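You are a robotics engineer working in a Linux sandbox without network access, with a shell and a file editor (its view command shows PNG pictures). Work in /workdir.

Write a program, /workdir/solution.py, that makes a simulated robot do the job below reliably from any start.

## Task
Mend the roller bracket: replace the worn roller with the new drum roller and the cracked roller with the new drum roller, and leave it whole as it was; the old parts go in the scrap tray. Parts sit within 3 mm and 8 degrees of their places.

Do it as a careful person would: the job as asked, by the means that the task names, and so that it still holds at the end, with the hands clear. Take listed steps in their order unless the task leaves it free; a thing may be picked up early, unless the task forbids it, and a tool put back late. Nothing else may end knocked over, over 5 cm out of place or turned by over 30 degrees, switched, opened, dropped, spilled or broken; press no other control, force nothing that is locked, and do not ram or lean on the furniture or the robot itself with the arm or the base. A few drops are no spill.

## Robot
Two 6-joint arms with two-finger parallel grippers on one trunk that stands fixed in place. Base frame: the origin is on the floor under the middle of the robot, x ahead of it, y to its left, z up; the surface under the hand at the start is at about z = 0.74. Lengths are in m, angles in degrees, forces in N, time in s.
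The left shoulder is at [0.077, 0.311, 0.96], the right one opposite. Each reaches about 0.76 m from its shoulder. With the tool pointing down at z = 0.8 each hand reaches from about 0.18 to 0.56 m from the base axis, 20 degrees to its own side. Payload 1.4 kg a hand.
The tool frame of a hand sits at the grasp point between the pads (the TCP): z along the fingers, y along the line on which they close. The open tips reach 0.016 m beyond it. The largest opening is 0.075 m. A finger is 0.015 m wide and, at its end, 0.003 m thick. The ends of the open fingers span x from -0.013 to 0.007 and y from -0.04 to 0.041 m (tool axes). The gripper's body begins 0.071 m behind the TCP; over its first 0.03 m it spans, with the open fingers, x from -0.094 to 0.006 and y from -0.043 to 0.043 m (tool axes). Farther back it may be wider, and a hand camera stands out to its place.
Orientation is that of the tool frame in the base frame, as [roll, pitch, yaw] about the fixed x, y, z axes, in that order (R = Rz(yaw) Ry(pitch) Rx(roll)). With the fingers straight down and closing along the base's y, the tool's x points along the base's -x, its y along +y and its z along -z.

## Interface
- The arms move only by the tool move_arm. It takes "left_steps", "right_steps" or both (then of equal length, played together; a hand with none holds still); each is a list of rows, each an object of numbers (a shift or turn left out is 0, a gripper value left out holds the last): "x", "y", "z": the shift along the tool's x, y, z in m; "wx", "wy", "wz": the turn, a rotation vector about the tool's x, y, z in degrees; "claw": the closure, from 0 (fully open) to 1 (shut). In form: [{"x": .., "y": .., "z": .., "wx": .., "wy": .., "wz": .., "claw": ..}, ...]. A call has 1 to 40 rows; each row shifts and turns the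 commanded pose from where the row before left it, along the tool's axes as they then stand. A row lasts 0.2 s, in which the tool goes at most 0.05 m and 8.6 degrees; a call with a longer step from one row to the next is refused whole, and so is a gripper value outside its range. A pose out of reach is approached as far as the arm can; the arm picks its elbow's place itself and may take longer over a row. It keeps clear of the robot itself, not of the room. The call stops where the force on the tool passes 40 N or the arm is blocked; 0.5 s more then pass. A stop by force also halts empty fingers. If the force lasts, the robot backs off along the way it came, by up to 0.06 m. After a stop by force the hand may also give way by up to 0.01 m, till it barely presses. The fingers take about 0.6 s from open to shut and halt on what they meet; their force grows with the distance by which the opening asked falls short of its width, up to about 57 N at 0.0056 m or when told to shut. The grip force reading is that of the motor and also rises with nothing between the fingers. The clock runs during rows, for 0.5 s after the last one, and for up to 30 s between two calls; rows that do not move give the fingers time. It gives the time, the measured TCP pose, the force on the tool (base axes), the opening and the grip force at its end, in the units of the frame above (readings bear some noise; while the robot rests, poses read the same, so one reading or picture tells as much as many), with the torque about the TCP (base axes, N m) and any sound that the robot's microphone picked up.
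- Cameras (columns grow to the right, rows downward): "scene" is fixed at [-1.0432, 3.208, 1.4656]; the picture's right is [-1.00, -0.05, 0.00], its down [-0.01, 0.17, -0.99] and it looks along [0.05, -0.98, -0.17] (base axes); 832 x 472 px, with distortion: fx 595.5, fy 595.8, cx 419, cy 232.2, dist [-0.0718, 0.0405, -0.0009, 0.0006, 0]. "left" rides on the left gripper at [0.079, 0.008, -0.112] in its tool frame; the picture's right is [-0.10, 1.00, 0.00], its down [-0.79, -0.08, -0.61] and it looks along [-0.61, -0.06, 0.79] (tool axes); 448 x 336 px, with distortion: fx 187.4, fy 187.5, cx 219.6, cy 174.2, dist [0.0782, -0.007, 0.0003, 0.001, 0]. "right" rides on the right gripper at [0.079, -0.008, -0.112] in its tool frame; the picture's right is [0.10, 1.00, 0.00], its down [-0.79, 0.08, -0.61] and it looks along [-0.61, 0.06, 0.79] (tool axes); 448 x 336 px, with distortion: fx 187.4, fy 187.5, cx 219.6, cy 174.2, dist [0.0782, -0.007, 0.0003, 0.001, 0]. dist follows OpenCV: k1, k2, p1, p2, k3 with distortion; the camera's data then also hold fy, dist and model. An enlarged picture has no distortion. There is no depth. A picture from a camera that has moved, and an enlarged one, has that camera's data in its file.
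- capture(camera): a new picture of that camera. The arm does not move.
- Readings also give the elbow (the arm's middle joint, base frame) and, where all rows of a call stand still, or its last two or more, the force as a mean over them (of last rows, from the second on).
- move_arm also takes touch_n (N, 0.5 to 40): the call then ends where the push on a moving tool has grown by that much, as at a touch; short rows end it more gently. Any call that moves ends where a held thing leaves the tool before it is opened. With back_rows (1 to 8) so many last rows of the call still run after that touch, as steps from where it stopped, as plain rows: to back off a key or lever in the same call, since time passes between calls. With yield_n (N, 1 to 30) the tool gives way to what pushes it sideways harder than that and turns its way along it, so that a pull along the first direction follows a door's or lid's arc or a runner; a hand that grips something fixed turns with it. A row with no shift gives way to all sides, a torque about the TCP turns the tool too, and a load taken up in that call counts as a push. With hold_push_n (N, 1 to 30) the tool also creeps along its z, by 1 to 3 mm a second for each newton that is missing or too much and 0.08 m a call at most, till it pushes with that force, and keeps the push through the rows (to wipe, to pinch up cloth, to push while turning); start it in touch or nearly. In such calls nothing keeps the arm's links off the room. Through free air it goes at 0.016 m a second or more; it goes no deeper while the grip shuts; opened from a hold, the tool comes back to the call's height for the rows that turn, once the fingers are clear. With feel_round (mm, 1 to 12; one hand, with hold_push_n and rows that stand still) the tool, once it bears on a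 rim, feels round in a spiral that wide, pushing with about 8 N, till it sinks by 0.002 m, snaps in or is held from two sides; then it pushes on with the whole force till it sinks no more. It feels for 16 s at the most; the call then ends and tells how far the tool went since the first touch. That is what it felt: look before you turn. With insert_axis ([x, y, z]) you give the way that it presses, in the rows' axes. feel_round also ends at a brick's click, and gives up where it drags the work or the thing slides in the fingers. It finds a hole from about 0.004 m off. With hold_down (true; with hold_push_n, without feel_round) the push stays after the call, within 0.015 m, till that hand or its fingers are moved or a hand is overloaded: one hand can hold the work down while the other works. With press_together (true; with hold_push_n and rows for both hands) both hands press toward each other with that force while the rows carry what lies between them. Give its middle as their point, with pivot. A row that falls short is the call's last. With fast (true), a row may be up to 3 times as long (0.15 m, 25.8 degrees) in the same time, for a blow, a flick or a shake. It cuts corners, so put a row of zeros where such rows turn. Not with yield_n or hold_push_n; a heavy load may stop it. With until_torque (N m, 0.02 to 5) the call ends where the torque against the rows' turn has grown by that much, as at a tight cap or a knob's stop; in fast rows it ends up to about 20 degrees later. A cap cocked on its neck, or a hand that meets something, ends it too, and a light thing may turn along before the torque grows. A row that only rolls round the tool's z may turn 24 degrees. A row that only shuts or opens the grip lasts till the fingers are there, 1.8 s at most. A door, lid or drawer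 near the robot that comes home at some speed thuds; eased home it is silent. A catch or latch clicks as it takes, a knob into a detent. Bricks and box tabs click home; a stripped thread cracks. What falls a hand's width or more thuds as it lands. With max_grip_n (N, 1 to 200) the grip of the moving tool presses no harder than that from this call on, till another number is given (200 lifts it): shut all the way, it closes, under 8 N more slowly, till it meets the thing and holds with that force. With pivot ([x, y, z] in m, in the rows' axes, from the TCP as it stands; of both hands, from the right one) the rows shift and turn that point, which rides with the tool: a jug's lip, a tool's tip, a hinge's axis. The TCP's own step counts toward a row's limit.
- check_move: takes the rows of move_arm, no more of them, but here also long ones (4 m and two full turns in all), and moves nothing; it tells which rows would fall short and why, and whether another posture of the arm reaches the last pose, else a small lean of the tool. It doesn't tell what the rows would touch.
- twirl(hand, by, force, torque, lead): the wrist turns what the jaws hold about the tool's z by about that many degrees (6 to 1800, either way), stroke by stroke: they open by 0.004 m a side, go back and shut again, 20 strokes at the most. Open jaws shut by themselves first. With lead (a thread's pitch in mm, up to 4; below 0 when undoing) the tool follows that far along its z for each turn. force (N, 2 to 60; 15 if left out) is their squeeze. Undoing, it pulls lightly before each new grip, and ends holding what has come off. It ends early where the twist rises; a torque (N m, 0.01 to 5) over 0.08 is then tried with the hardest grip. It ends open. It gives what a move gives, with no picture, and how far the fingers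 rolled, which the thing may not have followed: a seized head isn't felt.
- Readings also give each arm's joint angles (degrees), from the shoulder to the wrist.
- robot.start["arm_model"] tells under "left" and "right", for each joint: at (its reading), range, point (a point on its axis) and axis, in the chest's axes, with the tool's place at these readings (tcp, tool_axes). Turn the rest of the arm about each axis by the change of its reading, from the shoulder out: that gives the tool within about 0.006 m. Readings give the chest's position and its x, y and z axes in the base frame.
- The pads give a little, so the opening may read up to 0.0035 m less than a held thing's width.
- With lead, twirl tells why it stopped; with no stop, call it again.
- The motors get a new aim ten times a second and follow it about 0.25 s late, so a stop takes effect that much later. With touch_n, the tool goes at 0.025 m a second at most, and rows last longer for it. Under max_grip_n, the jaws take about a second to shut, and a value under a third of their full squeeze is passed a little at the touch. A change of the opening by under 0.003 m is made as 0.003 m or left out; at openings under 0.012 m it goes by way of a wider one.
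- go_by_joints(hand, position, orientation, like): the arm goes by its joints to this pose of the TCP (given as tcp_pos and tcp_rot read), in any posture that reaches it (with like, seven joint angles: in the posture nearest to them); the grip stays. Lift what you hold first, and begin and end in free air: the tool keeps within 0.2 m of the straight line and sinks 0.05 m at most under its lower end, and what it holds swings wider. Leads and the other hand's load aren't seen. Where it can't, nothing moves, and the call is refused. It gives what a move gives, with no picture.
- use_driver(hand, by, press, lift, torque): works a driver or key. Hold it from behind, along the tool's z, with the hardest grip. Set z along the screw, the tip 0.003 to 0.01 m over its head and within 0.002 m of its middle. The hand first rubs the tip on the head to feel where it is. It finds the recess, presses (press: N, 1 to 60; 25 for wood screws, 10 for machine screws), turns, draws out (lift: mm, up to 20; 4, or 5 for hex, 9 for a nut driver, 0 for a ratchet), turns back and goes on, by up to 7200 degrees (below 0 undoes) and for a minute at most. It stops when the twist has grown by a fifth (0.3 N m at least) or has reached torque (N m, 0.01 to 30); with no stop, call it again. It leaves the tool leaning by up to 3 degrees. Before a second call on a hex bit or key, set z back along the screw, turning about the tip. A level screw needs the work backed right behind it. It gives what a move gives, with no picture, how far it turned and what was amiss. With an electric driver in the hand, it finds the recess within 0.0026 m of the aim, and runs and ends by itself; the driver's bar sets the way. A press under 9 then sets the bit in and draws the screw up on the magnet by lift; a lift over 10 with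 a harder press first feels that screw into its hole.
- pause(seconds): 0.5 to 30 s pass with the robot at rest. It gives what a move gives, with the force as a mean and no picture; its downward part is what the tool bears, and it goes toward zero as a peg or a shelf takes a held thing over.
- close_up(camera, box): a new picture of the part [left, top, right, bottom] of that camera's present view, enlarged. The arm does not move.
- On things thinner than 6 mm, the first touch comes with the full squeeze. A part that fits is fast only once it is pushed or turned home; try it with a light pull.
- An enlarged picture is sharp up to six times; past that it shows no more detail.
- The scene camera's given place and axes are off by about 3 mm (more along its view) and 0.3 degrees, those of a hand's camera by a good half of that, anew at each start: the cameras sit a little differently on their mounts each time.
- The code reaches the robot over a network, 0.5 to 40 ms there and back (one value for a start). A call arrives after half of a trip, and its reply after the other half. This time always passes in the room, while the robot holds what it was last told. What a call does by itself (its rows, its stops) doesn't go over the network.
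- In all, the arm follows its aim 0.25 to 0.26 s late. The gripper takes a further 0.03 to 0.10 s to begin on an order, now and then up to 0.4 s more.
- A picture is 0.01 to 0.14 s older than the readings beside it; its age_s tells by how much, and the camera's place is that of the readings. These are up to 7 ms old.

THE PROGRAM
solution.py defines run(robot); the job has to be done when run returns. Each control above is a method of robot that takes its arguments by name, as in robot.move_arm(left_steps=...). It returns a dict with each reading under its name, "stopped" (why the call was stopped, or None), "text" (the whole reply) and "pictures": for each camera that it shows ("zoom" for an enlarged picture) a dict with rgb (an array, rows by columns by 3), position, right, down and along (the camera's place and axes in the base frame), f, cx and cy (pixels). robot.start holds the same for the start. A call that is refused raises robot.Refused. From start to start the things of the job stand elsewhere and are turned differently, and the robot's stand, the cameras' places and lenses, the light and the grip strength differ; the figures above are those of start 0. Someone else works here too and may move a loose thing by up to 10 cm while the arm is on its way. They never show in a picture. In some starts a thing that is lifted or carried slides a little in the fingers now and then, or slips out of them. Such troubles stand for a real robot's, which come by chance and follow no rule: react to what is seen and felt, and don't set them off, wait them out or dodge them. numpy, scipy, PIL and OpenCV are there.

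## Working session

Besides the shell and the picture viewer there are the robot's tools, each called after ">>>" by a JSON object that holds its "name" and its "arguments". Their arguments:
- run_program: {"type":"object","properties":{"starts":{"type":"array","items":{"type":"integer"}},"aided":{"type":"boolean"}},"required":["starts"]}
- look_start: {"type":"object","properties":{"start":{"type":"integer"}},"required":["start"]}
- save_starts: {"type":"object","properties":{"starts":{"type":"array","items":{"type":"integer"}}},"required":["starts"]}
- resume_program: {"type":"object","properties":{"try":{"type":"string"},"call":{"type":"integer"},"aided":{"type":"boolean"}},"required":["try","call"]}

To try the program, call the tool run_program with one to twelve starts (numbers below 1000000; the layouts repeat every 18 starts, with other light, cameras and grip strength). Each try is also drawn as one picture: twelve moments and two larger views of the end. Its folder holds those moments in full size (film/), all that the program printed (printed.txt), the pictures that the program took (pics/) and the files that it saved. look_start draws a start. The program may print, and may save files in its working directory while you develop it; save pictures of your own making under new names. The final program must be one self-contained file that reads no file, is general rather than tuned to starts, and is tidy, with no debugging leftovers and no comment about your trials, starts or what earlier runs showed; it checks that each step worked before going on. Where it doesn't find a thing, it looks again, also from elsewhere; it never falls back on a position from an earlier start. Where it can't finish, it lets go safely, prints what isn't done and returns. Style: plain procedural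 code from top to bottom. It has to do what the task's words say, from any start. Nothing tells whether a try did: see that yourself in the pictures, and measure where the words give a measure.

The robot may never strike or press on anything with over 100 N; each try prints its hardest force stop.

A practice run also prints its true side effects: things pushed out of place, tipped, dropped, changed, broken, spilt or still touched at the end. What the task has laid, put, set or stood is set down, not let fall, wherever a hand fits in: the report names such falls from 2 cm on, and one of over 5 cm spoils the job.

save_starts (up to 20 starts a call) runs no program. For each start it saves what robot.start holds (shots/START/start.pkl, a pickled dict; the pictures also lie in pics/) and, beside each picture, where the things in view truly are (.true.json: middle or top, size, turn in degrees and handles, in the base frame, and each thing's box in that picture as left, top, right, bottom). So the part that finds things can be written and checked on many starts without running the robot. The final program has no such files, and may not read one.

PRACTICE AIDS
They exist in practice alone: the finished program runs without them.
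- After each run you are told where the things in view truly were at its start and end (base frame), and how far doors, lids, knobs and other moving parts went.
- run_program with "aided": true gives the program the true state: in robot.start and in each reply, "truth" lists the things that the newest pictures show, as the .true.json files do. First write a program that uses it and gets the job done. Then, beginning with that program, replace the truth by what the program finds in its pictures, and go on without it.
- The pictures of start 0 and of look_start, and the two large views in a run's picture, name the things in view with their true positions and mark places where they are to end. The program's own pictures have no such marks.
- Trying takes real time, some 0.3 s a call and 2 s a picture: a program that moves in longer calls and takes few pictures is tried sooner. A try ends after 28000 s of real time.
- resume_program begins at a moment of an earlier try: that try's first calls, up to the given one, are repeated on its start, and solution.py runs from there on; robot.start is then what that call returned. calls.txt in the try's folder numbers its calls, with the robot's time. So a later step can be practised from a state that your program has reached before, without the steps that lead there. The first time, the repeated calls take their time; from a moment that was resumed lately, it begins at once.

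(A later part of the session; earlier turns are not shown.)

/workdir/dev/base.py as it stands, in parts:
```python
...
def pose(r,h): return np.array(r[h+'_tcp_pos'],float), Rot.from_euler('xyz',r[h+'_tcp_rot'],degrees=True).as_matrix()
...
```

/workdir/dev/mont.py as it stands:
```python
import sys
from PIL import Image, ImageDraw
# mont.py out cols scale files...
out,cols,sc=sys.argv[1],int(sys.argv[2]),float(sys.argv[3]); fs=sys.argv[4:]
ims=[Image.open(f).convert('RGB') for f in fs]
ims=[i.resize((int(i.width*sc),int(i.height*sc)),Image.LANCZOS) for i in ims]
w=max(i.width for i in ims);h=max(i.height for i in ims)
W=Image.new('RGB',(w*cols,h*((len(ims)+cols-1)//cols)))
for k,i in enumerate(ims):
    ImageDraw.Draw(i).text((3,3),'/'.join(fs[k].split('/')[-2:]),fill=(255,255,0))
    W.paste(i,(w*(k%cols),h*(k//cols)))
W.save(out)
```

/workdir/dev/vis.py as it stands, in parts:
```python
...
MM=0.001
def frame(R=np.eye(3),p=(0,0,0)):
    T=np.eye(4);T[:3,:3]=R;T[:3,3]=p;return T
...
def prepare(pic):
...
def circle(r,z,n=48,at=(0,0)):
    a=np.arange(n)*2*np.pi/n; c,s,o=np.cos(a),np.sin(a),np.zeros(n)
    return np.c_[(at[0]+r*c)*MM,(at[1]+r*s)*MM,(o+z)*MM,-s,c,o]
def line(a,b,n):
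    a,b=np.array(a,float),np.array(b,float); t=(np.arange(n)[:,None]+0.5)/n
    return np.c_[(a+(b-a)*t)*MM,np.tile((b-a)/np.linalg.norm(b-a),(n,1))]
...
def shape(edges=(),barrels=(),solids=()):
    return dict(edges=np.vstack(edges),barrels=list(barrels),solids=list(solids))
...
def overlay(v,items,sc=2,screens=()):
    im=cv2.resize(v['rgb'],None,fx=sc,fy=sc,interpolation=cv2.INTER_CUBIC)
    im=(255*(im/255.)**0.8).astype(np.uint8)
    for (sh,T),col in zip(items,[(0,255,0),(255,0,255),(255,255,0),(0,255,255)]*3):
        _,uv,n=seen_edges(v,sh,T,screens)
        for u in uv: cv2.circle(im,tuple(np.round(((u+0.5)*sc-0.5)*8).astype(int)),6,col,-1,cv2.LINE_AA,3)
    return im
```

View /workdir/start0/pics/000_scene.png

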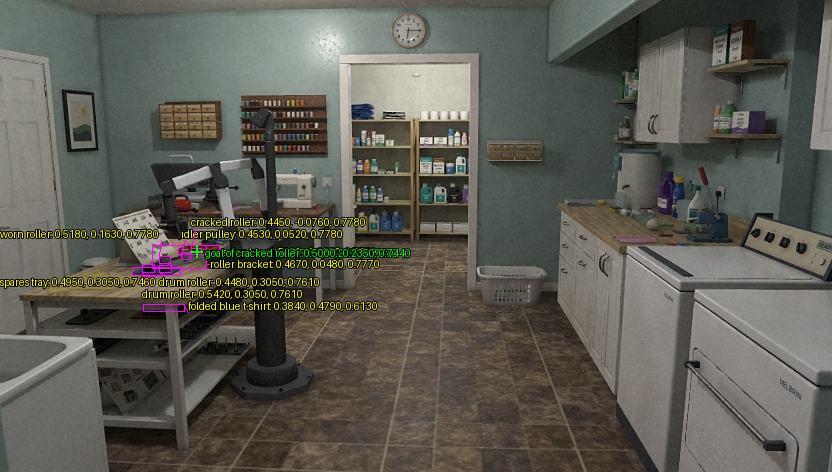

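```bash
cd /workdir; ls runs/005_start0 runs/003_start0 | head -150; python3 -c "
import pickle
P=pickle.load(open('dev/ba1.pkl','rb'));print(P if isinstance(P,dict) else P[0])
s=pickle.load(open('runs/005_start0/start.pkl','rb'))
print(s.keys())
for t in s['truth']: print(t)
"; cat dev/ba.py
```

```text
runs/003_start0:
a.pkl
a.png
az.pkl
az.png
b.pkl
b.png
bz.pkl
bz.png
c.pkl
c.png
calls.txt
cz.pkl
cz.png
d.pkl
d.png
dz.pkl
dz.png
e.pkl
e.png
ez.pkl
ez.png
f.pkl
f.png
film
film.png
fz.pkl
fz.png
pics
printed.txt
sheet.pkl
sheet.png
sheetz.pkl
sheetz.png
solution.py

runs/005_start0:
calls.txt
drum0.pkl
drum0.png
drum0z.pkl
drum0z.png
drum1.pkl
drum1.png
drum1z.pkl
drum1z.png
drum2.pkl
drum2.png
drum2z.pkl
drum2z.png
film
film.png
fing_left0.3.pkl
fing_left0.3.png
fing_left0.3z.pkl
fing_left0.3z.png
fing_left0.55.pkl
fing_left0.55.png
fing_left0.55z.pkl
fing_left0.55z.png
fing_left0.8.pkl
fing_left0.8.png
fing_left0.8z.pkl
fing_left0.8z.png
fing_left0.pkl
fing_left0.png
fing_left0z.pkl
fing_left0z.png
fing_left1.0.pkl
fing_left1.0.png
fing_left1.0z.pkl
fing_left1.0z.png
fing_right0.3.pkl
fing_right0.3.png
fing_right0.3z.pkl
fing_right0.3z.png
fing_right0.55.pkl
fing_right0.55.png
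fing_right0.55z.pkl
fing_right0.55z.png
fing_right0.8.pkl
fing_right0.8.png
fing_right0.8z.pkl
fing_right0.8z.png
fing_right0.pkl
fing_right0.png
fing_right0z.pkl
fing_right0z.png
fing_right1.0.pkl
fing_right1.0.png
fing_right1.0z.pkl
fing_right1.0z.png
left00.pkl
left00.png
left00z.pkl
left00z.png
left01.pkl
left01.png
left01z.pkl
left01z.png
left02.pkl
left02.png
left02z.pkl
left02z.png
left03.pkl
left03.png
left03z.pkl
left03z.png
left04.pkl
left04.png
left04z.pkl
left04z.png
left05.pkl
left05.png
left05z.pkl
left05z.png
left06.pkl
left06.png
left06z.pkl
left06z.png
left07.pkl
left07.png
left07z.pkl
left07z.png
left08.pkl
left08.png
left08z.pkl
left08z.png
left09.pkl
left09.png
left09z.pkl
left09z.png
left10.pkl
left10.png
left10z.pkl
left10z.png
left11.pkl
left11.png
left11z.pkl
left11z.png
left12.pkl
left12.png
left12z.pkl
left12z.png
left13.pkl
left13.png
left13z.pkl
left13z.png
left14.pkl
left14.png
{'tR': np.float64(28.755272047094895), 'tz0': np.float64(7.36293766930483), 'tz1': np.float64(26.20125599275992), 'tcz': np.float64(1.5787702588291175), 'tcr': np.float64(0.5853087007268166), 'tin': np.float64(21.004352492289968), 'hubR': 11, 'bore': 6, 'borec': 7.3, 'sR': np.float64(12.276738779721573), 'sz': np.float64(6.336692626956482), 'sc': 0.4, 'cv': np.float64(17.05807483647423), 'cw': np.float64(2.0306056025672747), 'cf': np.float64(9.359853677858384), 'cz0': np.float64(63.42497739642584), 'cz1': 72, 'chole': np.float64(5.641606324312485), 'tipR': np.float64(2.9326121323405103), 'shR': 5.5, 'tipz': np.float64(74.2821533660393), 'tipz0': 71.5, 'pz': np.float64(5.24012062044282), 'fz': np.float64(22.016622469905425), 'fy': np.float64(62.87657651180088), 'fy0': np.float64(59.582155485527096), 'px': np.float64(169.72157482797016), 'py': np.float64(61.69515468910858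), 'ky': np.float64(-36.690292078764564), 'kx': np.float64(59.744382658514596), 'iR': np.float64(25.06790526477869), 'iz0': np.float64(26.920698938829798), 'iz1': np.float64(49.64302581069064), 'rz': np.float64(21.862401203890393), 'sx': 125, 'sy': 15, 'iy': np.float64(-14.900661168597615)}
dict_keys(['stopped', 'text', 'time', 'left_tcp_pos', 'left_tcp_rot', 'left_wrist_force', 'left_moment', 'left_gripper_width', 'left_gripper_force', 'left_joint angles', 'left_elbow', 'right_tcp_pos', 'right_tcp_rot', 'right_wrist_force', 'right_moment', 'right_gripper_width', 'right_gripper_force', 'right_joint angles', 'right_elbow', 'chest position', 'chest axes', 'truth', 'pictures', 'arm_model'])
{'name': 'roller bracket', 'centre': [0.467, 0.048, 0.777], 'size': [0.34, 0.125, 0.074], 'yaw': -107.0, 'tilt': 0, 'foot_top_z': [0.74, 0.814]}
{'name': 'drum roller', 'centre': [0.448, 0.305, 0.761], 'size': [0.058, 0.058, 0.034], 'yaw': -90.0, 'tilt': 0, 'foot_top_z': [0.744, 0.778]}
{'name': 'brass spacer', 'centre': [0.518, 0.163, 0.798], 'size': [0.025, 0.024, 0.007], 'yaw': -107.0, 'tilt': 0, 'foot_top_z': [0.795, 0.802]}
{'name': 'idler pulley', 'centre': [0.453, 0.052, 0.778], 'size': [0.05, 0.048, 0.034], 'yaw': -107.0, 'tilt': 0, 'foot_top_z': [0.761, 0.795]}
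{'name': 'brass spacer', 'centre': [0.453, 0.052, 0.798], 'size': [0.025, 0.024, 0.007], 'yaw': -107.0, 'tilt': 0, 'foot_top_z': [0.795, 0.802]}
{'name': 'drum roller', 'centre': [0.542, 0.305, 0.761], 'size': [0.058, 0.058, 0.034], 'yaw': -90.0, 'tilt': 0, 'foot_top_z': [0.744, 0.778]}
{'name': 'brass spacer', 'centre': [0.445, -0.076, 0.798], 'size': [0.025, 0.024, 0.007], 'yaw': -107.0, 'tilt': 0, 'foot_top_z': [0.795, 0.802]}
{'name': 'roller clip', 'centre': [0.521, 0.162, 0.807], 'size': [0.031, 0.027, 0.009], 'yaw': -107.0, 'tilt': 0, 'foot_top_z': [0.803, 0.812]}
{'name': 'roller clip', 'centre': [0.456, 0.051, 0.807], 'size': [0.031, 0.027, 0.009], 'yaw': -107.0, 'tilt': 0, 'foot_top_z': [0.803, 0.812]}
{'name': 'roller clip', 'centre': [0.448, -0.077, 0.807], 'size': [0.031, 0.027, 0.009], 'yaw': -107.0, 'tilt': 0, 'foot_top_z': [0.803, 0.812]}
{'name': 'worn roller', 'centre': [0.518, 0.163, 0.778], 'size': [0.058, 0.058, 0.034], 'yaw': -107.0, 'tilt': 0, 'foot_top_z': [0.761, 0.795]}
{'name': 'cracked roller', 'centre': [0.445, -0.076, 0.778], 'size': [0.058, 0.058, 0.034], 'yaw': -107.0, 'tilt': 0, 'foot_top_z': [0.761, 0.795]}
{'name': 'scrap', 'top': [0.5, -0.235, 0.744], 'size': [0.142, 0.202], 'yaw': -89.0}
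{'name': 'scrap tray', 'centre': [0.5, -0.235, 0.755], 'size': [0.15, 0.21, 0.03], 'yaw': -89.0, 'tilt': 0, 'foot_top_z': [0.74, 0.77]}
{'name': 'spares tray', 'centre': [0.495, 0.305, 0.746], 'size': [0.12, 0.21, 0.012], 'yaw': -90.0, 'tilt': 0, 'foot_top_z': [0.74, 0.752]}
{'name': 'folded blue t-shirt', 'centre': [0.384, 0.479, 0.613], 'size': [0.163, 0.178, 0.02], 'yaw': -89.0, 'tilt': 0, 'foot_top_z': [0.601, 0.625]}
from vis import *
def bundle(build,P,free,groups,sigmas=(2,1.5,1.2,1,1),spread=None):
    """groups: list of [views, T]"""
    P=dict(P)
    for sigma in sigmas:
        B=build(P); Bs=[build({**P,k:P[k]+0.01}) for k in free]
        H=np.eye(len(free))*1.0; g=np.zeros(len(free)); store=[];sc=[]
        for G in groups:
            Js=[];rs=[];ws=[]
            for v in G[0]:
                T=G[1]
                X,uv,nrm,idx=seen_edges(v,B,T,v.get('screens',()),True)
                if len(X)<10: continue
                eye=apply(inv(T),v['frame'][:3,3])
                o,s=ridges(v,uv,nrm,int(3*sigma+3)); t,w=offsets(o,s,np.zeros(len(X)),sigma)
                Gd=np.stack([((project(v,X+e*1e-5)-uv)*nrm).sum(1)/1e-5 for e in np.eye(3)],1)
                Jp=np.c_[Gd,np.cross(X-T[:3,3],Gd)]
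                Jk=np.stack([((apply(T,all_edges(b,eye)[idx,:3])-X)*Gd).sum(1)/0.01 for b in Bs],1)
                Js.append(np.c_[Jp,Jk]);rs.append(t);ws.append(w); sc.append((s*np.exp(-0.5*(o/1.2)**2)).max(1).mean())
            J=np.vstack(Js);r=np.concatenate(rs);w=np.concatenate(ws)
            A=J.T@(J*w[:,None]);b=J.T@(w*r); Ai=np.linalg.inv(A[:6,:6]+np.eye(6)*10)
            H+=A[6:,6:]-A[6:,:6]@Ai@A[:6,6:]; g+=b[6:]-A[6:,:6]@Ai@b[:6]; store.append((Ai,A[:6,6:],b[:6]))
        d=np.linalg.solve(H,g)
        for k,x in zip(free,d): P[k]=P[k]+x
        for G,(Ai,C,b) in zip(groups,store): G[1]=nudged(G[1],Ai@(b-C@d),G[1][:3,3])
        print(sigma,round(np.mean(sc),3),np.abs(d).max().round(2))
    print({k:round(float(P[k]),2) for k in free}); print('sd',dict(zip(free,np.sqrt(np.diag(np.linalg.inv(H))).round(2).tolist())))
    return P
```

```bash
cd /workdir; python3 dev/mont.py /tmp/m1.png 3 1.2 runs/003_start0/{a,bz,cz,dz,ez,f}.png; python3 dev/mont.py /tmp/m2.png 3 1.2 runs/005_start0/fing_left{0,0.3,0.55,0.8,1.0}.png runs/005_start0/fing_left0.55z.png
```

```text
(no output)
```

View /tmp/m1.png

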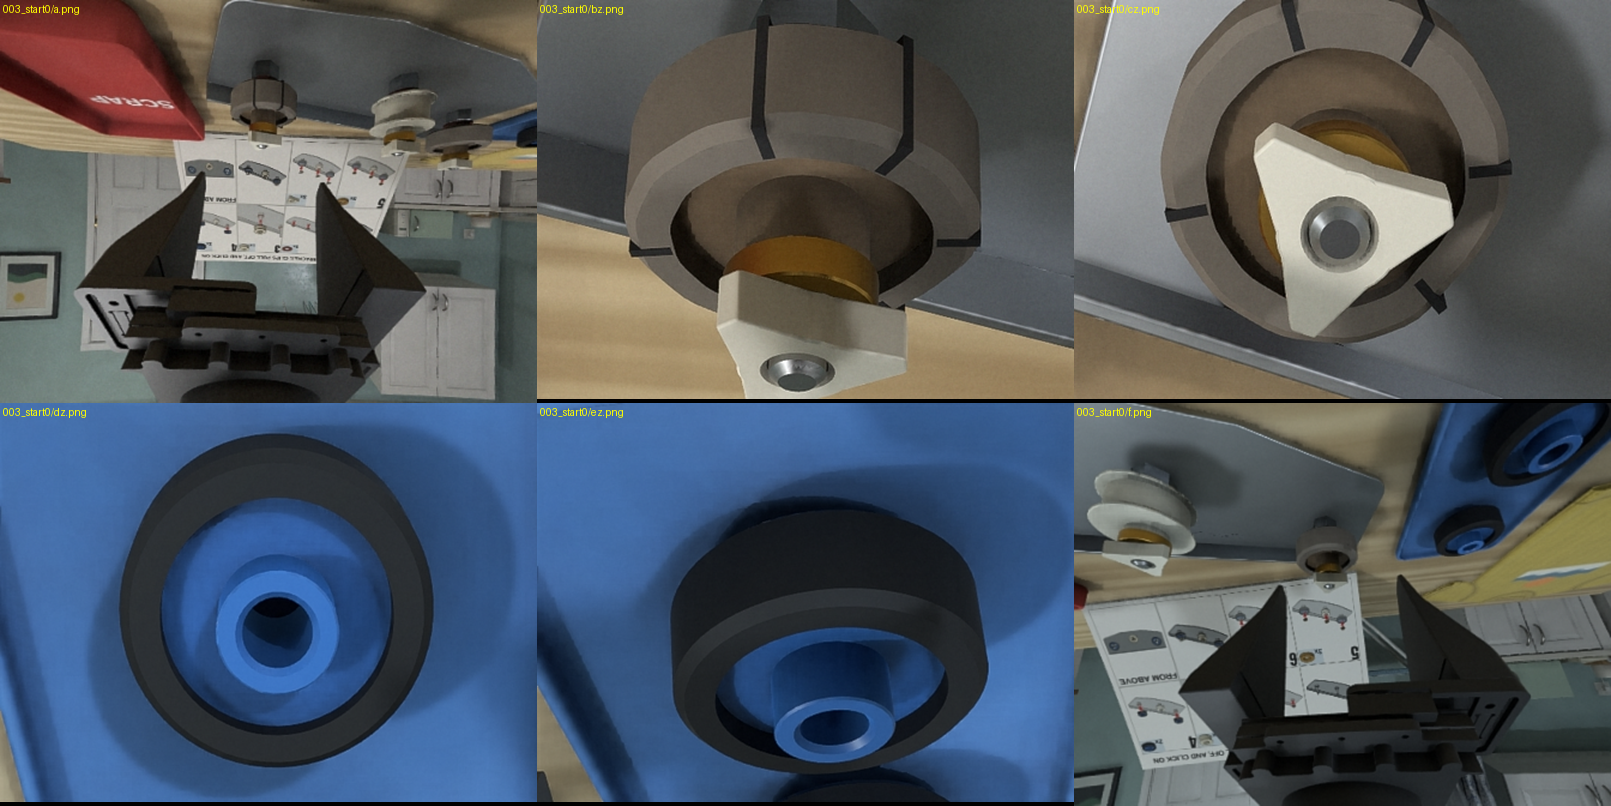

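View /tmp/m2.png

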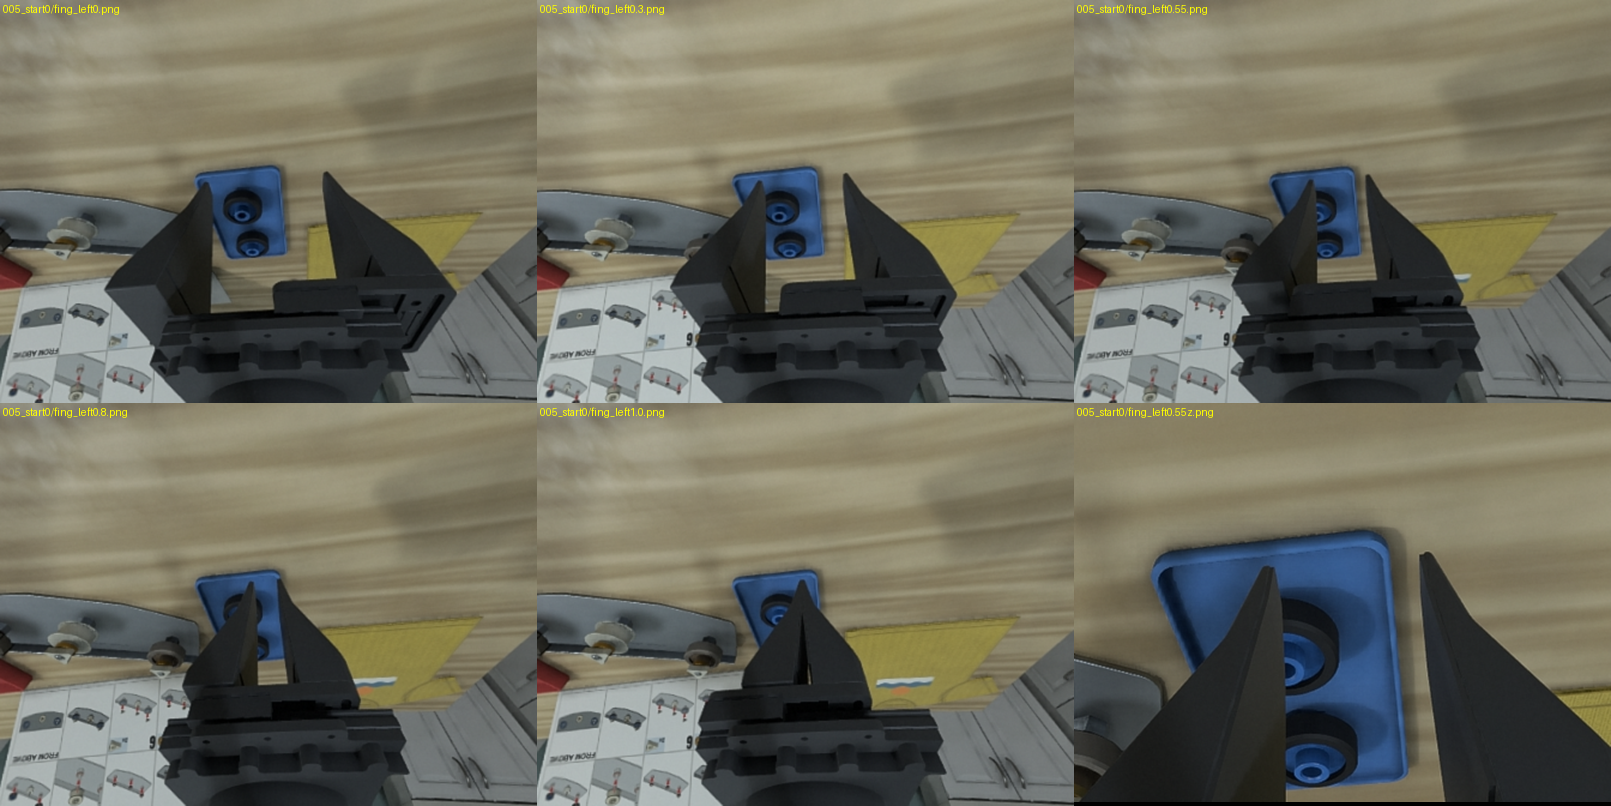

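```bash
cd /workdir; ls runs/010_start0 runs/009_start0 runs/008_start0 runs/007_start0 runs/006_start0; cat dev/e1.py; tail -30 runs/009_start0/printed.txt; sed -n '/^def run/,$p' runs/009_start0/solution.py
```

```text
runs/006_start0:
calls.txt
film
film.png
log.pkl
pics
printed.txt
solution.py

runs/007_start0:
calls.txt
film
film.png
pics
printed.txt
solution.py

runs/008_start0:
calls.txt
film
film.png
pics
poses.pkl
printed.txt
side.pkl
side.png
sidez.pkl
sidez.png
sidez2.pkl
sidez2.png
solution.py

runs/009_start0:
calls.txt
film
film.png
pics
printed.txt
solution.py

runs/010_start0:
calls.txt
film
film.png
log.pkl
pics
printed.txt
solution.py
def run(robot):
    H=setup(robot); rng=np.random.default_rng(0); log=[]
    for P,lean in(([0.62,0.25,0.88],35),([0.45,0.2,0.87],20)):
        Q0={}
        for name,sy in(('left',1),('right',-1)):
            h=H[name]; glide(h,[frame(tool(0,lean),np.array(P)*[1,sy,1])]); Q0[name]=h['q'].copy()
        for k in range(90):
            st={};rec={}; mode=k%3
            for name,h in H.items():
                q=h['q']; s=np.where(np.abs(q-Q0[name])>0.5,np.sign(Q0[name]-q),rng.choice([-1,1],6))*(rng.random(6)>0.2); a=rng.uniform(0,1,6); d=band(q)
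                centre=q+np.array([0,-0.25,-0.1,-0.1,0,0])
                qs=[[centre+s*(d+1.2*a),centre,centre],[centre+s*(d+0.6*a)]*2+[centre],[centre+s*(d-0.2+0.6*a)]*3][mode]
                rows=[]
                for c in qs:
                    T=fk(h,c); A=h['aim']; rows+=rows_between(A[:3,3],A[:3,:3],T[:3,3],T[:3,:3],0.0499,8.55); h['aim']=T
                st[name+'_steps']=rows; rec[name]=(q.copy(),s,a)
            if len(st['left_steps'])!=3 or len(st['right_steps'])!=3:
                n=max(map(len,st.values())); mode=-1
                for v in st.values(): v+=[{'x':0.0}]*(n-len(v))
            r=robot.move_arm(**st)
            odd=[l for l in r['text'].split('\n') if not l.startswith(('left_','right_','chest','time','left joints','right joints'))]
            if odd: print(odd)
            for name,h in H.items(): note(h,r); log.append((lean,mode,*rec[name],h['q']-rec[name][0]))
    pickle.dump(log,open('log.pkl','wb'))
    L=H['left']
    glide(L,[frame(tool(0,15),[0.3,0.3,0.9]),frame(tool(0,15),[0.3,0.3,0.77])],claw=1.0)
    T=frame(tool(0,15),[0.3,0.3,0.745]); glide(L,[T],0.004); print(L['reply']['text']); print(list(L['reply']))
aim [298.3  298.97 843.71] at [301.1 299.3 850.9] [  0.19  -3.26 137.87  30.39  90.02   0.06] [ 0.5 -0.6  2.3] ['stopped', 'text', 'time', "left joints allow a turn about the tool's z of", 'pictures'] []
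aim [296.18 301.95 793.76] at [297.9 300.1 799.9] [  0.07   4.75 144.48  15.87  90.11   0.04] [-0.5 -1.   3.7] ['stopped', 'text', 'time', "left joints allow a turn about the tool's z of", 'pictures'] []
aim [295.84 298.8  773.77] at [296.9 299.5 779. ] [  0.07   9.47 145.96  10.17  89.91   0.05] [ 0.7 -1.5  2.7] ['stopped', 'text', 'time', "left joints allow a turn about the tool's z of", 'pictures'] []
aim [296.15 302.92 763.99] at [298.8 299.8 769.8] [  0.07  11.63 146.65   6.82  90.01   0.05] [ 0.8 -0.2  2.4] ['stopped', 'text', 'time', "left joints allow a turn about the tool's z of", 'pictures'] []
{'stopped': None, 'text': 'every row is in reach', 'every row is in reach': '', 'pictures': {}}
aim [305.35 300.9  858.89] at [304.2 299.6 852.9] [  0.12  -3.56 137.69  30.06  90.02   0.09] [ 0.3 -0.5 -3.9] ['stopped', 'text', 'time', "left joints allow a turn about the tool's z of", 'pictures'] []
aim [360. 160. 850.] at [350.7 160.2 849.7] [ 26.19  11.34 122.65  28.72  96.7   22.35] [-3.9  2.1  0.4] ['stopped', 'text', 'time', 'pictures'] []
aim [357.42 164.38 790.32] at [358.2 160.7 797.1] [ 26.39  19.53 126.57  16.42  99.02  25.06] [-0.8 -0.2  2.9] ['stopped', 'text', 'time', "left joints allow a turn about the tool's z of", 'pictures'] []
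aim [355.51 162.4  770.73] at [360.4 159.2 778.2] [ 26.25  22.91 127.46  11.84  98.59  24.98] [ 0.8 -0.7  3.3] ['stopped', 'text', 'time', "left joints allow a turn about the tool's z of", 'pictures'] []
aim [356.28 165.36 761.32] at [359.4 160.4 769.5] [ 26.24  24.2  128.31   9.64  98.72  24.68] [ 0.4 -1.   3.4] ['stopped', 'text', 'time', "left joints allow a turn about the tool's z of", 'pictures'] []
aim [354.87 161.84 751.3 ] at [356.8 161.1 760.2] [ 26.26  25.52 129.35   7.35  98.63  24.81] [-1.4 -0.4  6.2] ['stopped', 'text', 'time', "left joints allow a turn about the tool's z of", 'pictures'] []
3 [356.8 160.8 760.6] c-q [-0.27  0.83  0.52 -0.3  -0.15 -0.09] q [ 0.13 -0.29 -0.05  0.4  -0.12  0.03] [-0.73 -0.71  6.93] [0.09, 0.07, -0.03] tau [ 0.34 -1.96 -1.08 -0.06 -0.07 -0.03]
6 [356.3 160.4 760.1] c-q [-0.31  1.42  0.9   0.35 -0.15 -0.12] q [ 0.16 -0.22 -0.02  0.34 -0.25  0.07] [-0.2  -0.51  7.39] [0.06, 0.04, 0.01] tau [ 0.17 -2.22 -1.38 -0.21 -0.    0.01]
9 [356.  160.4 759.5] c-q [-0.31  1.97  1.32  0.99 -0.2  -0.03] q [ 0.16 -0.1  -0.02  0.31 -0.32 -0.01] [-0.35 -0.3   8.81] [0.07, 0.09, -0.01] tau [ 0.15 -2.57 -1.51 -0.15  0.01 -0.02]
12 [355.7 160.5 759.1] c-q [-0.29  2.55  1.74  1.55 -0.3  -0.13] q [ 0.15 -0.03 -0.03  0.35 -0.34  0.08] [ 1.03 -0.81  9.91] [0.02, 0.1, 0.0] tau [ 0.1  -3.21 -2.37 -0.56 -0.    0.03]
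15 [355.3 160.6 758.8] c-q [-0.31  3.22  2.04  2.25 -0.43 -0.14] q [ 0.16 -0.03  0.09  0.24 -0.33  0.1 ] [ 1.9  -1.08 11.04] [0.02, 0.14, 0.01] tau [ 0.05 -3.71 -2.95 -0.78  0.01  0.05]
20 [354.2 161.1 757.9] c-q [-0.24  4.2   2.68  3.16 -0.48 -0.11] q [ 0.1   0.09  0.13  0.33 -0.48  0.08] [ 1.19 -1.97 15.01] [0.11, 0.13, 0.02] tau [ 0.4  -4.85 -3.58 -0.82 -0.06  0.06]
25 [352.3 161.3 756.4] c-q [-0.27  5.1   3.25  4.12 -0.49 -0.07] q [ 0.12  0.29  0.26  0.36 -0.67  0.05] [-0.61 -1.89 21.69] [0.14, 0.12, 0.04] tau [ 0.61 -6.57 -4.14 -0.65 -0.1   0.07]
30 [348.5 162.3 752.4] c-q [-0.43  5.59  3.7   5.15 -0.77 -0.24] q [ 0.28  0.91  0.5   0.32 -0.58  0.23] [-0.79 -0.57 25.86] [0.02, 0.03, 0.01] tau [ 0.27 -7.84 -4.75 -0.75  0.04  0.02]
20 [353.9 160.7 757.7] c-q [-0.31  4.13  2.76  3.05 -0.46 -0.18] q [ 0.16  0.17  0.06  0.43 -0.5   0.15] [-0.67 -0.35 19.68] [0.02, 0.16, 0.04] tau [ 0.16 -5.82 -3.45 -0.42 -0.    0.04]
10 [356.1 160.8 759.3] c-q [-0.24  2.16  1.43  1.24 -0.25 -0.06] q [ 0.09 -0.08  0.01  0.26 -0.31  0.02] [-0.41 -0.49 12.25] [0.01, 0.05, 0.05] tau [ 0.15 -3.69 -2.25 -0.34 -0.02  0.06]
0 [356.8 160.9 760.7] c-q [-0.26  0.2   0.1  -0.91 -0.03 -0.08] q [ 0.11 -0.32 -0.04  0.41 -0.13  0.02] [-2.66  1.07  3.91] [-0.02, -0.01, 0.04] tau [ 0.01 -0.65  0.48  0.54 -0.   -0.  ]
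aim [365.39 159.17 861.2 ] at [362.5 159.5 850. ] [ 26.1   12.38 121.52  27.54  98.63  24.63] [-0.5 -1.2 -2.2] ['stopped', 'text', 'time', "left joints allow a turn about the tool's z of", 'pictures'] []
def run(robot):
    H=setup(robot); b=Bot(robot)
    L,R=H['left'],H['right']
    def show(T):
        r=L['reply']; print('aim',L['aim'][:3,3]*1000,'at',L['pose'][:3,3]*1000,L['q'],L['force'],[k for k in r if not k.startswith(('left_','right_','chest'))], [l for l in r['text'].split('\n') if not l.startswith(('left_','right_','chest','time','left joints'))])
    glide(L,[frame(tool(0,15),[0.3,0.3,0.9])],claw=1.0)
    for z in (0.85,0.8,0.78,0.77): glide(L,[frame(tool(0,15),[0.3,0.3,z])]); show(0)
    print(robot.check_move(left_steps=[{'z':0.02}]))
    glide(L,[frame(tool(0,15),[0.3,0.3,0.85])]); show(0)
    r=robot.go_by_joints(hand='left',position=[0.36,0.16,0.85],orientation=[float(x) for x in Rot.from_matrix(tool(0,20)).as_euler('xyz',degrees=True)]); note(L,r); L['aim']=frame(tool(0,20),[0.36,0.16,0.85]); show(0)
    for z in (0.8,0.78,0.77,0.76): glide(L,[frame(tool(0,20),[0.36,0.16,z])],0.01); show(0)
    T=frame(tool(0,20),[0.36,0.16,0.75]); glide(L,[T],0.004); q0=L['q'].copy(); J=fk(L,q0,True)[1]
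    for F in (3,6,9,12,15,20,25,30,20,10,0):
        c=q0+L['bias']+np.degrees(J[2]*-F/np.array([80,80,80,10,10,10]))
        drive(L,[c],rest=3); print(F,L['pose'][:3,3]*1000,'c-q',c-L['q'],'q',L['q']-q0,L['force'],L['reply']['left_moment'],'tau',J.T@np.r_[L['force'],L['reply']['left_moment']])
    glide(L,[frame(tool(0,20),[0.36,0.16,0.85])]); show(0)
```

```bash
cd /workdir; python3 dev/mont.py /tmp/m1.png 3 1.2 runs/008_start0/{side,sidez,sidez2}.png runs/005_start0/fing_left{0,1.0}z.png runs/005_start21/fing_right0.8z.png
cat > /tmp/lay.py <<'E'
import json,glob,numpy as np,cv2,pickle
S=500
ims=[];L={}
for s in range(18):
    T={}
    for f in glob.glob(f'shots/{s}/**/*.true.json',recursive=True):
        d=json.load(open(f)); d=d if isinstance(d,list) else d.get('things',d)
        for t in d:
            c=t.get('centre',t.get('top')); T[(t['name'],tuple(c))]=t
    L[s]=list(T.values())
    im=np.full((400,540,3),255,np.uint8)
    P=lambda x,y:(int(270+ (0.06-y)*S),int(400-(x-0.02)*S))
    for x in np.arange(0.1,0.9,0.1): cv2.line(im,P(x,-1),P(x,1),(230,230,230))
    for y in np.arange(-0.5,0.7,0.1): cv2.line(im,P(0,y),P(1,y),(230,230,230))
    for t in T.values():
        c=t.get('centre',t.get('top'))
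        if c[2]<0.73: continue
        a=np.radians(t['yaw']);R=np.array([[np.cos(a),-np.sin(a)],[np.sin(a),np.cos(a)]])
        pts=[P(*(c[:2]+R@(np.array(t['size'][:2])*k/2))) for k in([1,1],[1,-1],[-1,-1],[-1,1])]
        col={'scrap tray':(0,0,255),'spares tray':(255,0,0),'roller bracket':(0,0,0)}.get(t['name'],(0,150,0))
        cv2.polylines(im,[np.array(pts)],True,col)
        if max(t['size'])>0.1 and t['name'] not in('scrap tray','spares tray','roller bracket','scrap'): cv2.putText(im,t['name'],P(*c[:2]),0,0.4,(0,0,0))
    for y in(.3,-.3): cv2.circle(im,P(.06,y),int(.565*S),(200,200,0)); cv2.circle(im,P(.06,y),4,(200,200,0),-1)
    cv2.putText(im,str(s),(5,20),0,0.7,(0,0,0),2); cv2.rectangle(im,(0,0),(539,399),(0,0,0)); ims.append(im)
pickle.dump(L,open('dev/layouts.pkl','wb'))
im=np.vstack([np.hstack(ims[i:i+5]+[ims[0]*0]*(5-len(ims[i:i+5]))) for i in range(0,18,5)])
cv2.imwrite('/tmp/lay.png',cv2.resize(im,None,fx=0.72,fy=0.72,interpolation=cv2.INTER_AREA))
E
python3 /tmp/lay.py
```

```text
Traceback (most recent call last):
  File "/tmp/lay.py", line 18, in <module>
    a=np.radians(t['yaw']);R=np.array([[np.cos(a),-np.sin(a)],[np.sin(a),np.cos(a)]])
                 ~^^^^^^^
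KeyError: 'yaw'
```

View /tmp/m1.png

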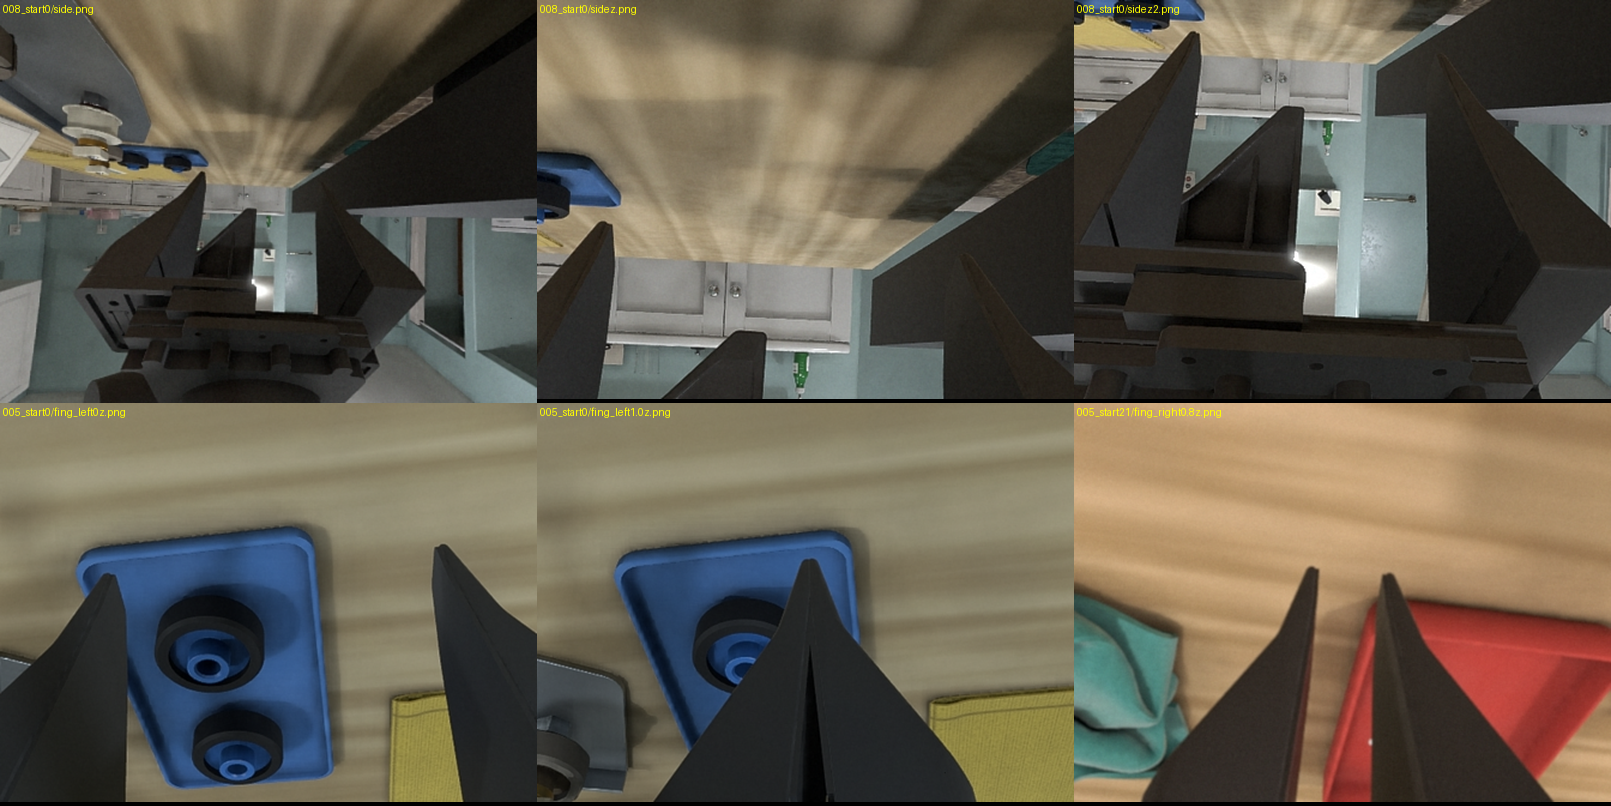

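View /tmp/lay.png

```text
The path /tmp/lay.png does not exist. Please provide a valid path.
```

```bash
cd /workdir; sed -i "s/if c\[2\]<0.73: continue/if c[2]<0.73 or 'size' not in t: continue/; s/t\['yaw'\]/t.get('yaw',0)/" /tmp/lay.py; python3 /tmp/lay.py; python3 -c "
import pickle,collections
L=pickle.load(open('dev/layouts.pkl','rb'))
C=collections.defaultdict(list)
for s,T in L.items():
    for t in T:
        c=t.get('centre',t.get('top'))
        if c[2]>0.73 and 0<c[0]<1 and abs(c[1])<0.9: C[t['name']].append((c,t.get('size')))
for k,v in C.items(): print(k,len(v),v[0])
"
```

```text
roller bracket 18 ([0.467, 0.048, 0.777], [0.34, 0.125, 0.074])
drum roller 36 ([0.448, 0.305, 0.761], [0.058, 0.058, 0.034])
brass spacer 53 ([0.518, 0.163, 0.798], [0.025, 0.024, 0.007])
idler pulley 18 ([0.453, 0.052, 0.778], [0.05, 0.048, 0.034])
roller clip 53 ([0.521, 0.162, 0.807], [0.031, 0.027, 0.009])
worn roller 18 ([0.518, 0.163, 0.778], [0.058, 0.058, 0.034])
cracked roller 18 ([0.445, -0.076, 0.778], [0.058, 0.058, 0.034])
scrap 17 ([0.5, -0.235, 0.744], [0.142, 0.202])
scrap tray 17 ([0.5, -0.235, 0.755], [0.15, 0.21, 0.03])
spares tray 18 ([0.495, 0.305, 0.746], [0.12, 0.21, 0.012])
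teal towel 7 ([0.493, -0.513, 0.76], None)
```

View /tmp/lay.png

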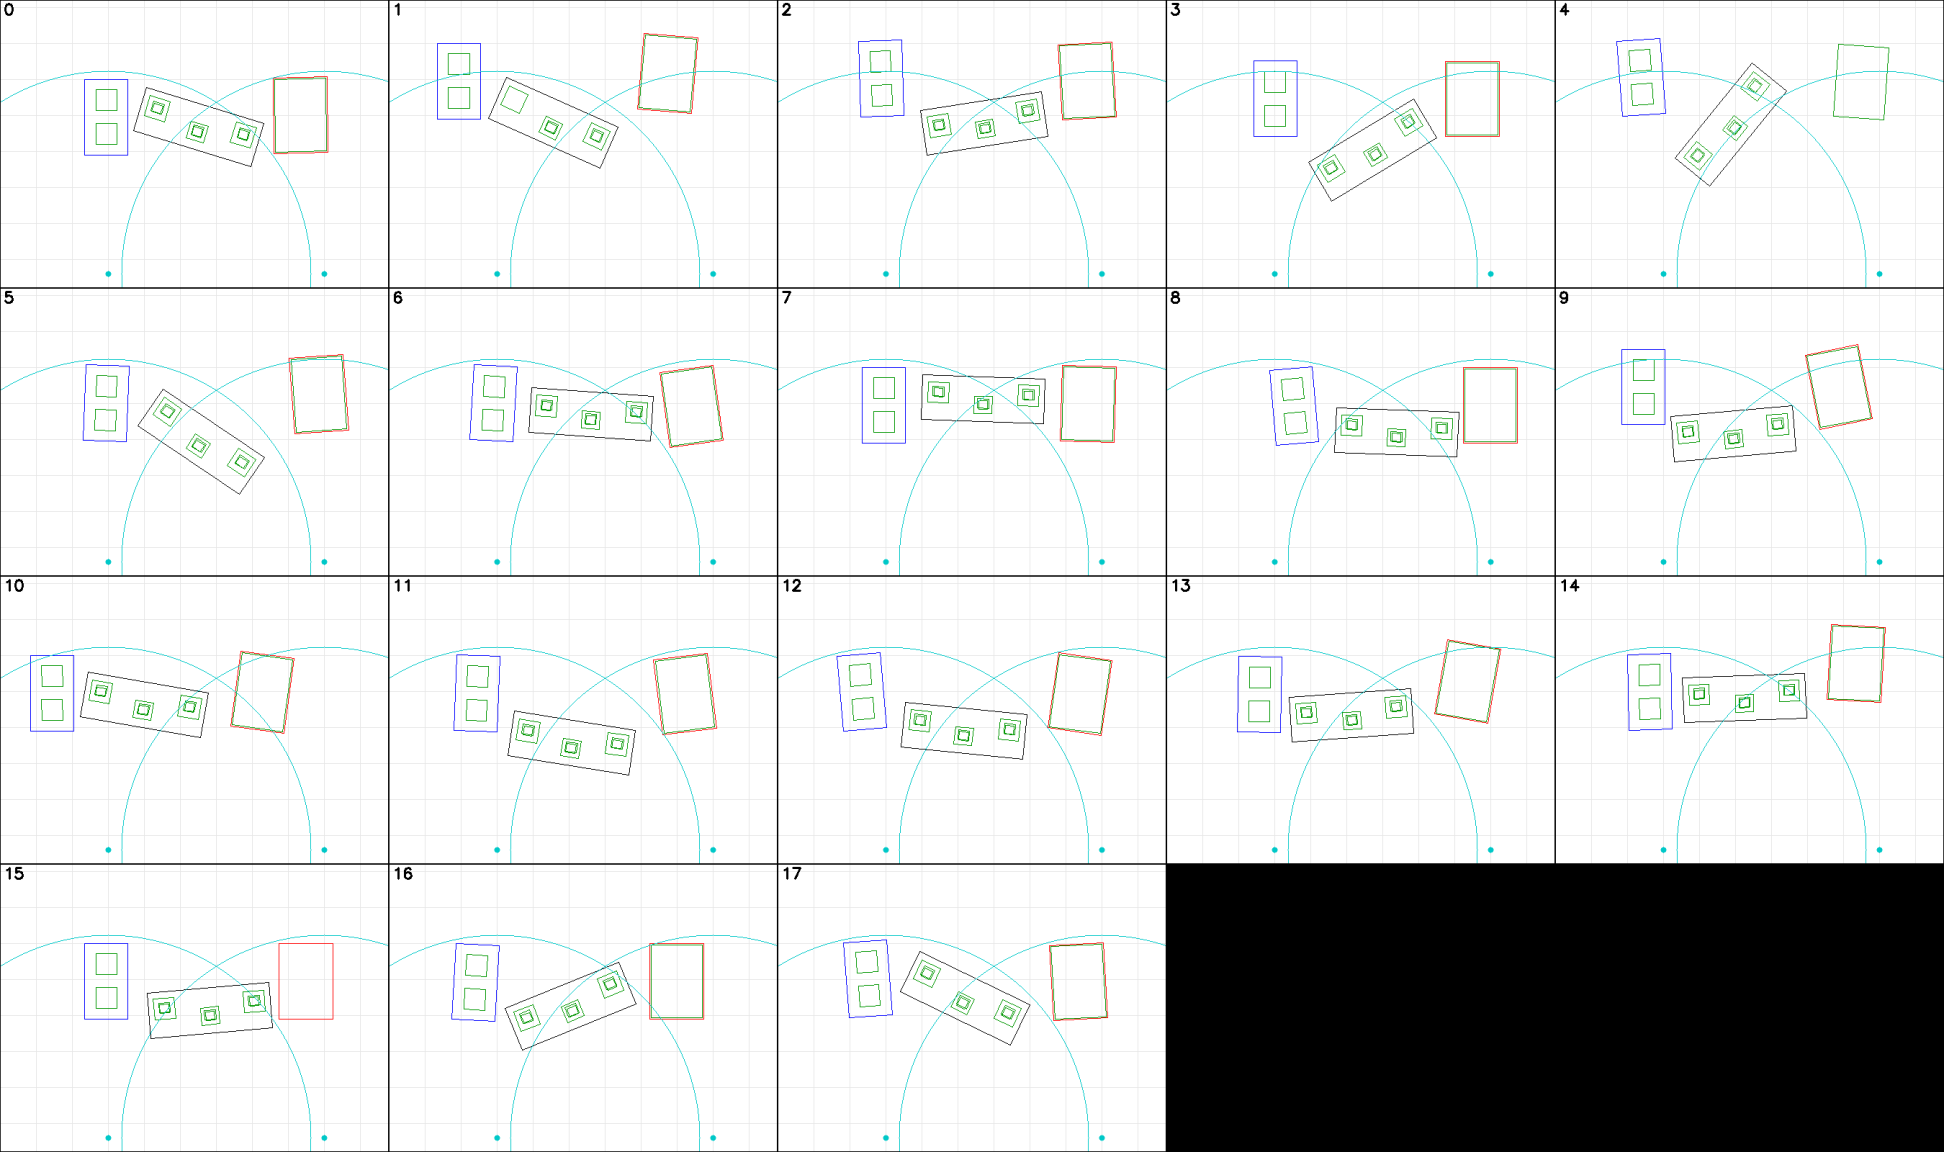

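```bash
cd /workdir/dev; cat > fing.py <<'E'
from vis import *
import pickle,glob
from base import pose
from PIL import Image
F=dict(xn=4,xf=-4,zt=16,t0=2,zk=0,tk=6,zb=-40,tb=28,xb=-50,gap=0,xnb=4,xk=-20,gb=0)
def fingers(F,w):
    f=F;e=[]
    for s in(1,-1):
        y=w/2/MM+f['gap']
        P=lambda x,t,z:(x,s*(y+t),z)
        e+=[line(P(f['xf'],0,f['zt']),P(f['xf'],f['t0'],f['zt']),2)]
        e+=[line(P(f['xn'],f['t0'],f['zt']),P(f['xn'],f['tk'],f['zk']),8),line(P(f['xn'],f['tk'],f['zk']),P(f['xnb'],f['tb'],f['zb']),12)]
        e+=[line(P(f['xf'],0,f['zt']),P(f['xb'],f['gb'],f['zb']),20)]
    return shape(e)
def load(f):
    d=pickle.load(open(f,'rb')); h='left' if 'left' in f.split('/')[-1] else 'right'
    v=prepare(d['pic']); p,R=pose(d['reading'],h); v['T']=frame(R,p); v['w']=d['reading'][h+'_gripper_width']; return v
if __name__=='__main__':
    ims=[]
    for f in ['../runs/005_start0/fing_left0z.pkl','../runs/005_start0/fing_left0.55z.pkl','../runs/005_start21/fing_right0.8z.pkl','../runs/005_start47/fing_right0.3z.pkl']:
        v=load(f); print(v['w'],v['f']); ims.append(overlay(v,[(fingers(F,v['w']),v['T'])],2))
    Image.fromarray(np.vstack([np.hstack(ims[:2]),np.hstack(ims[2:])])).save('/tmp/m1.png')
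E
python3 fing.py
```

```text
0.075 524.6
0.034 524.6
0.0152 524.6
0.053 524.6
```

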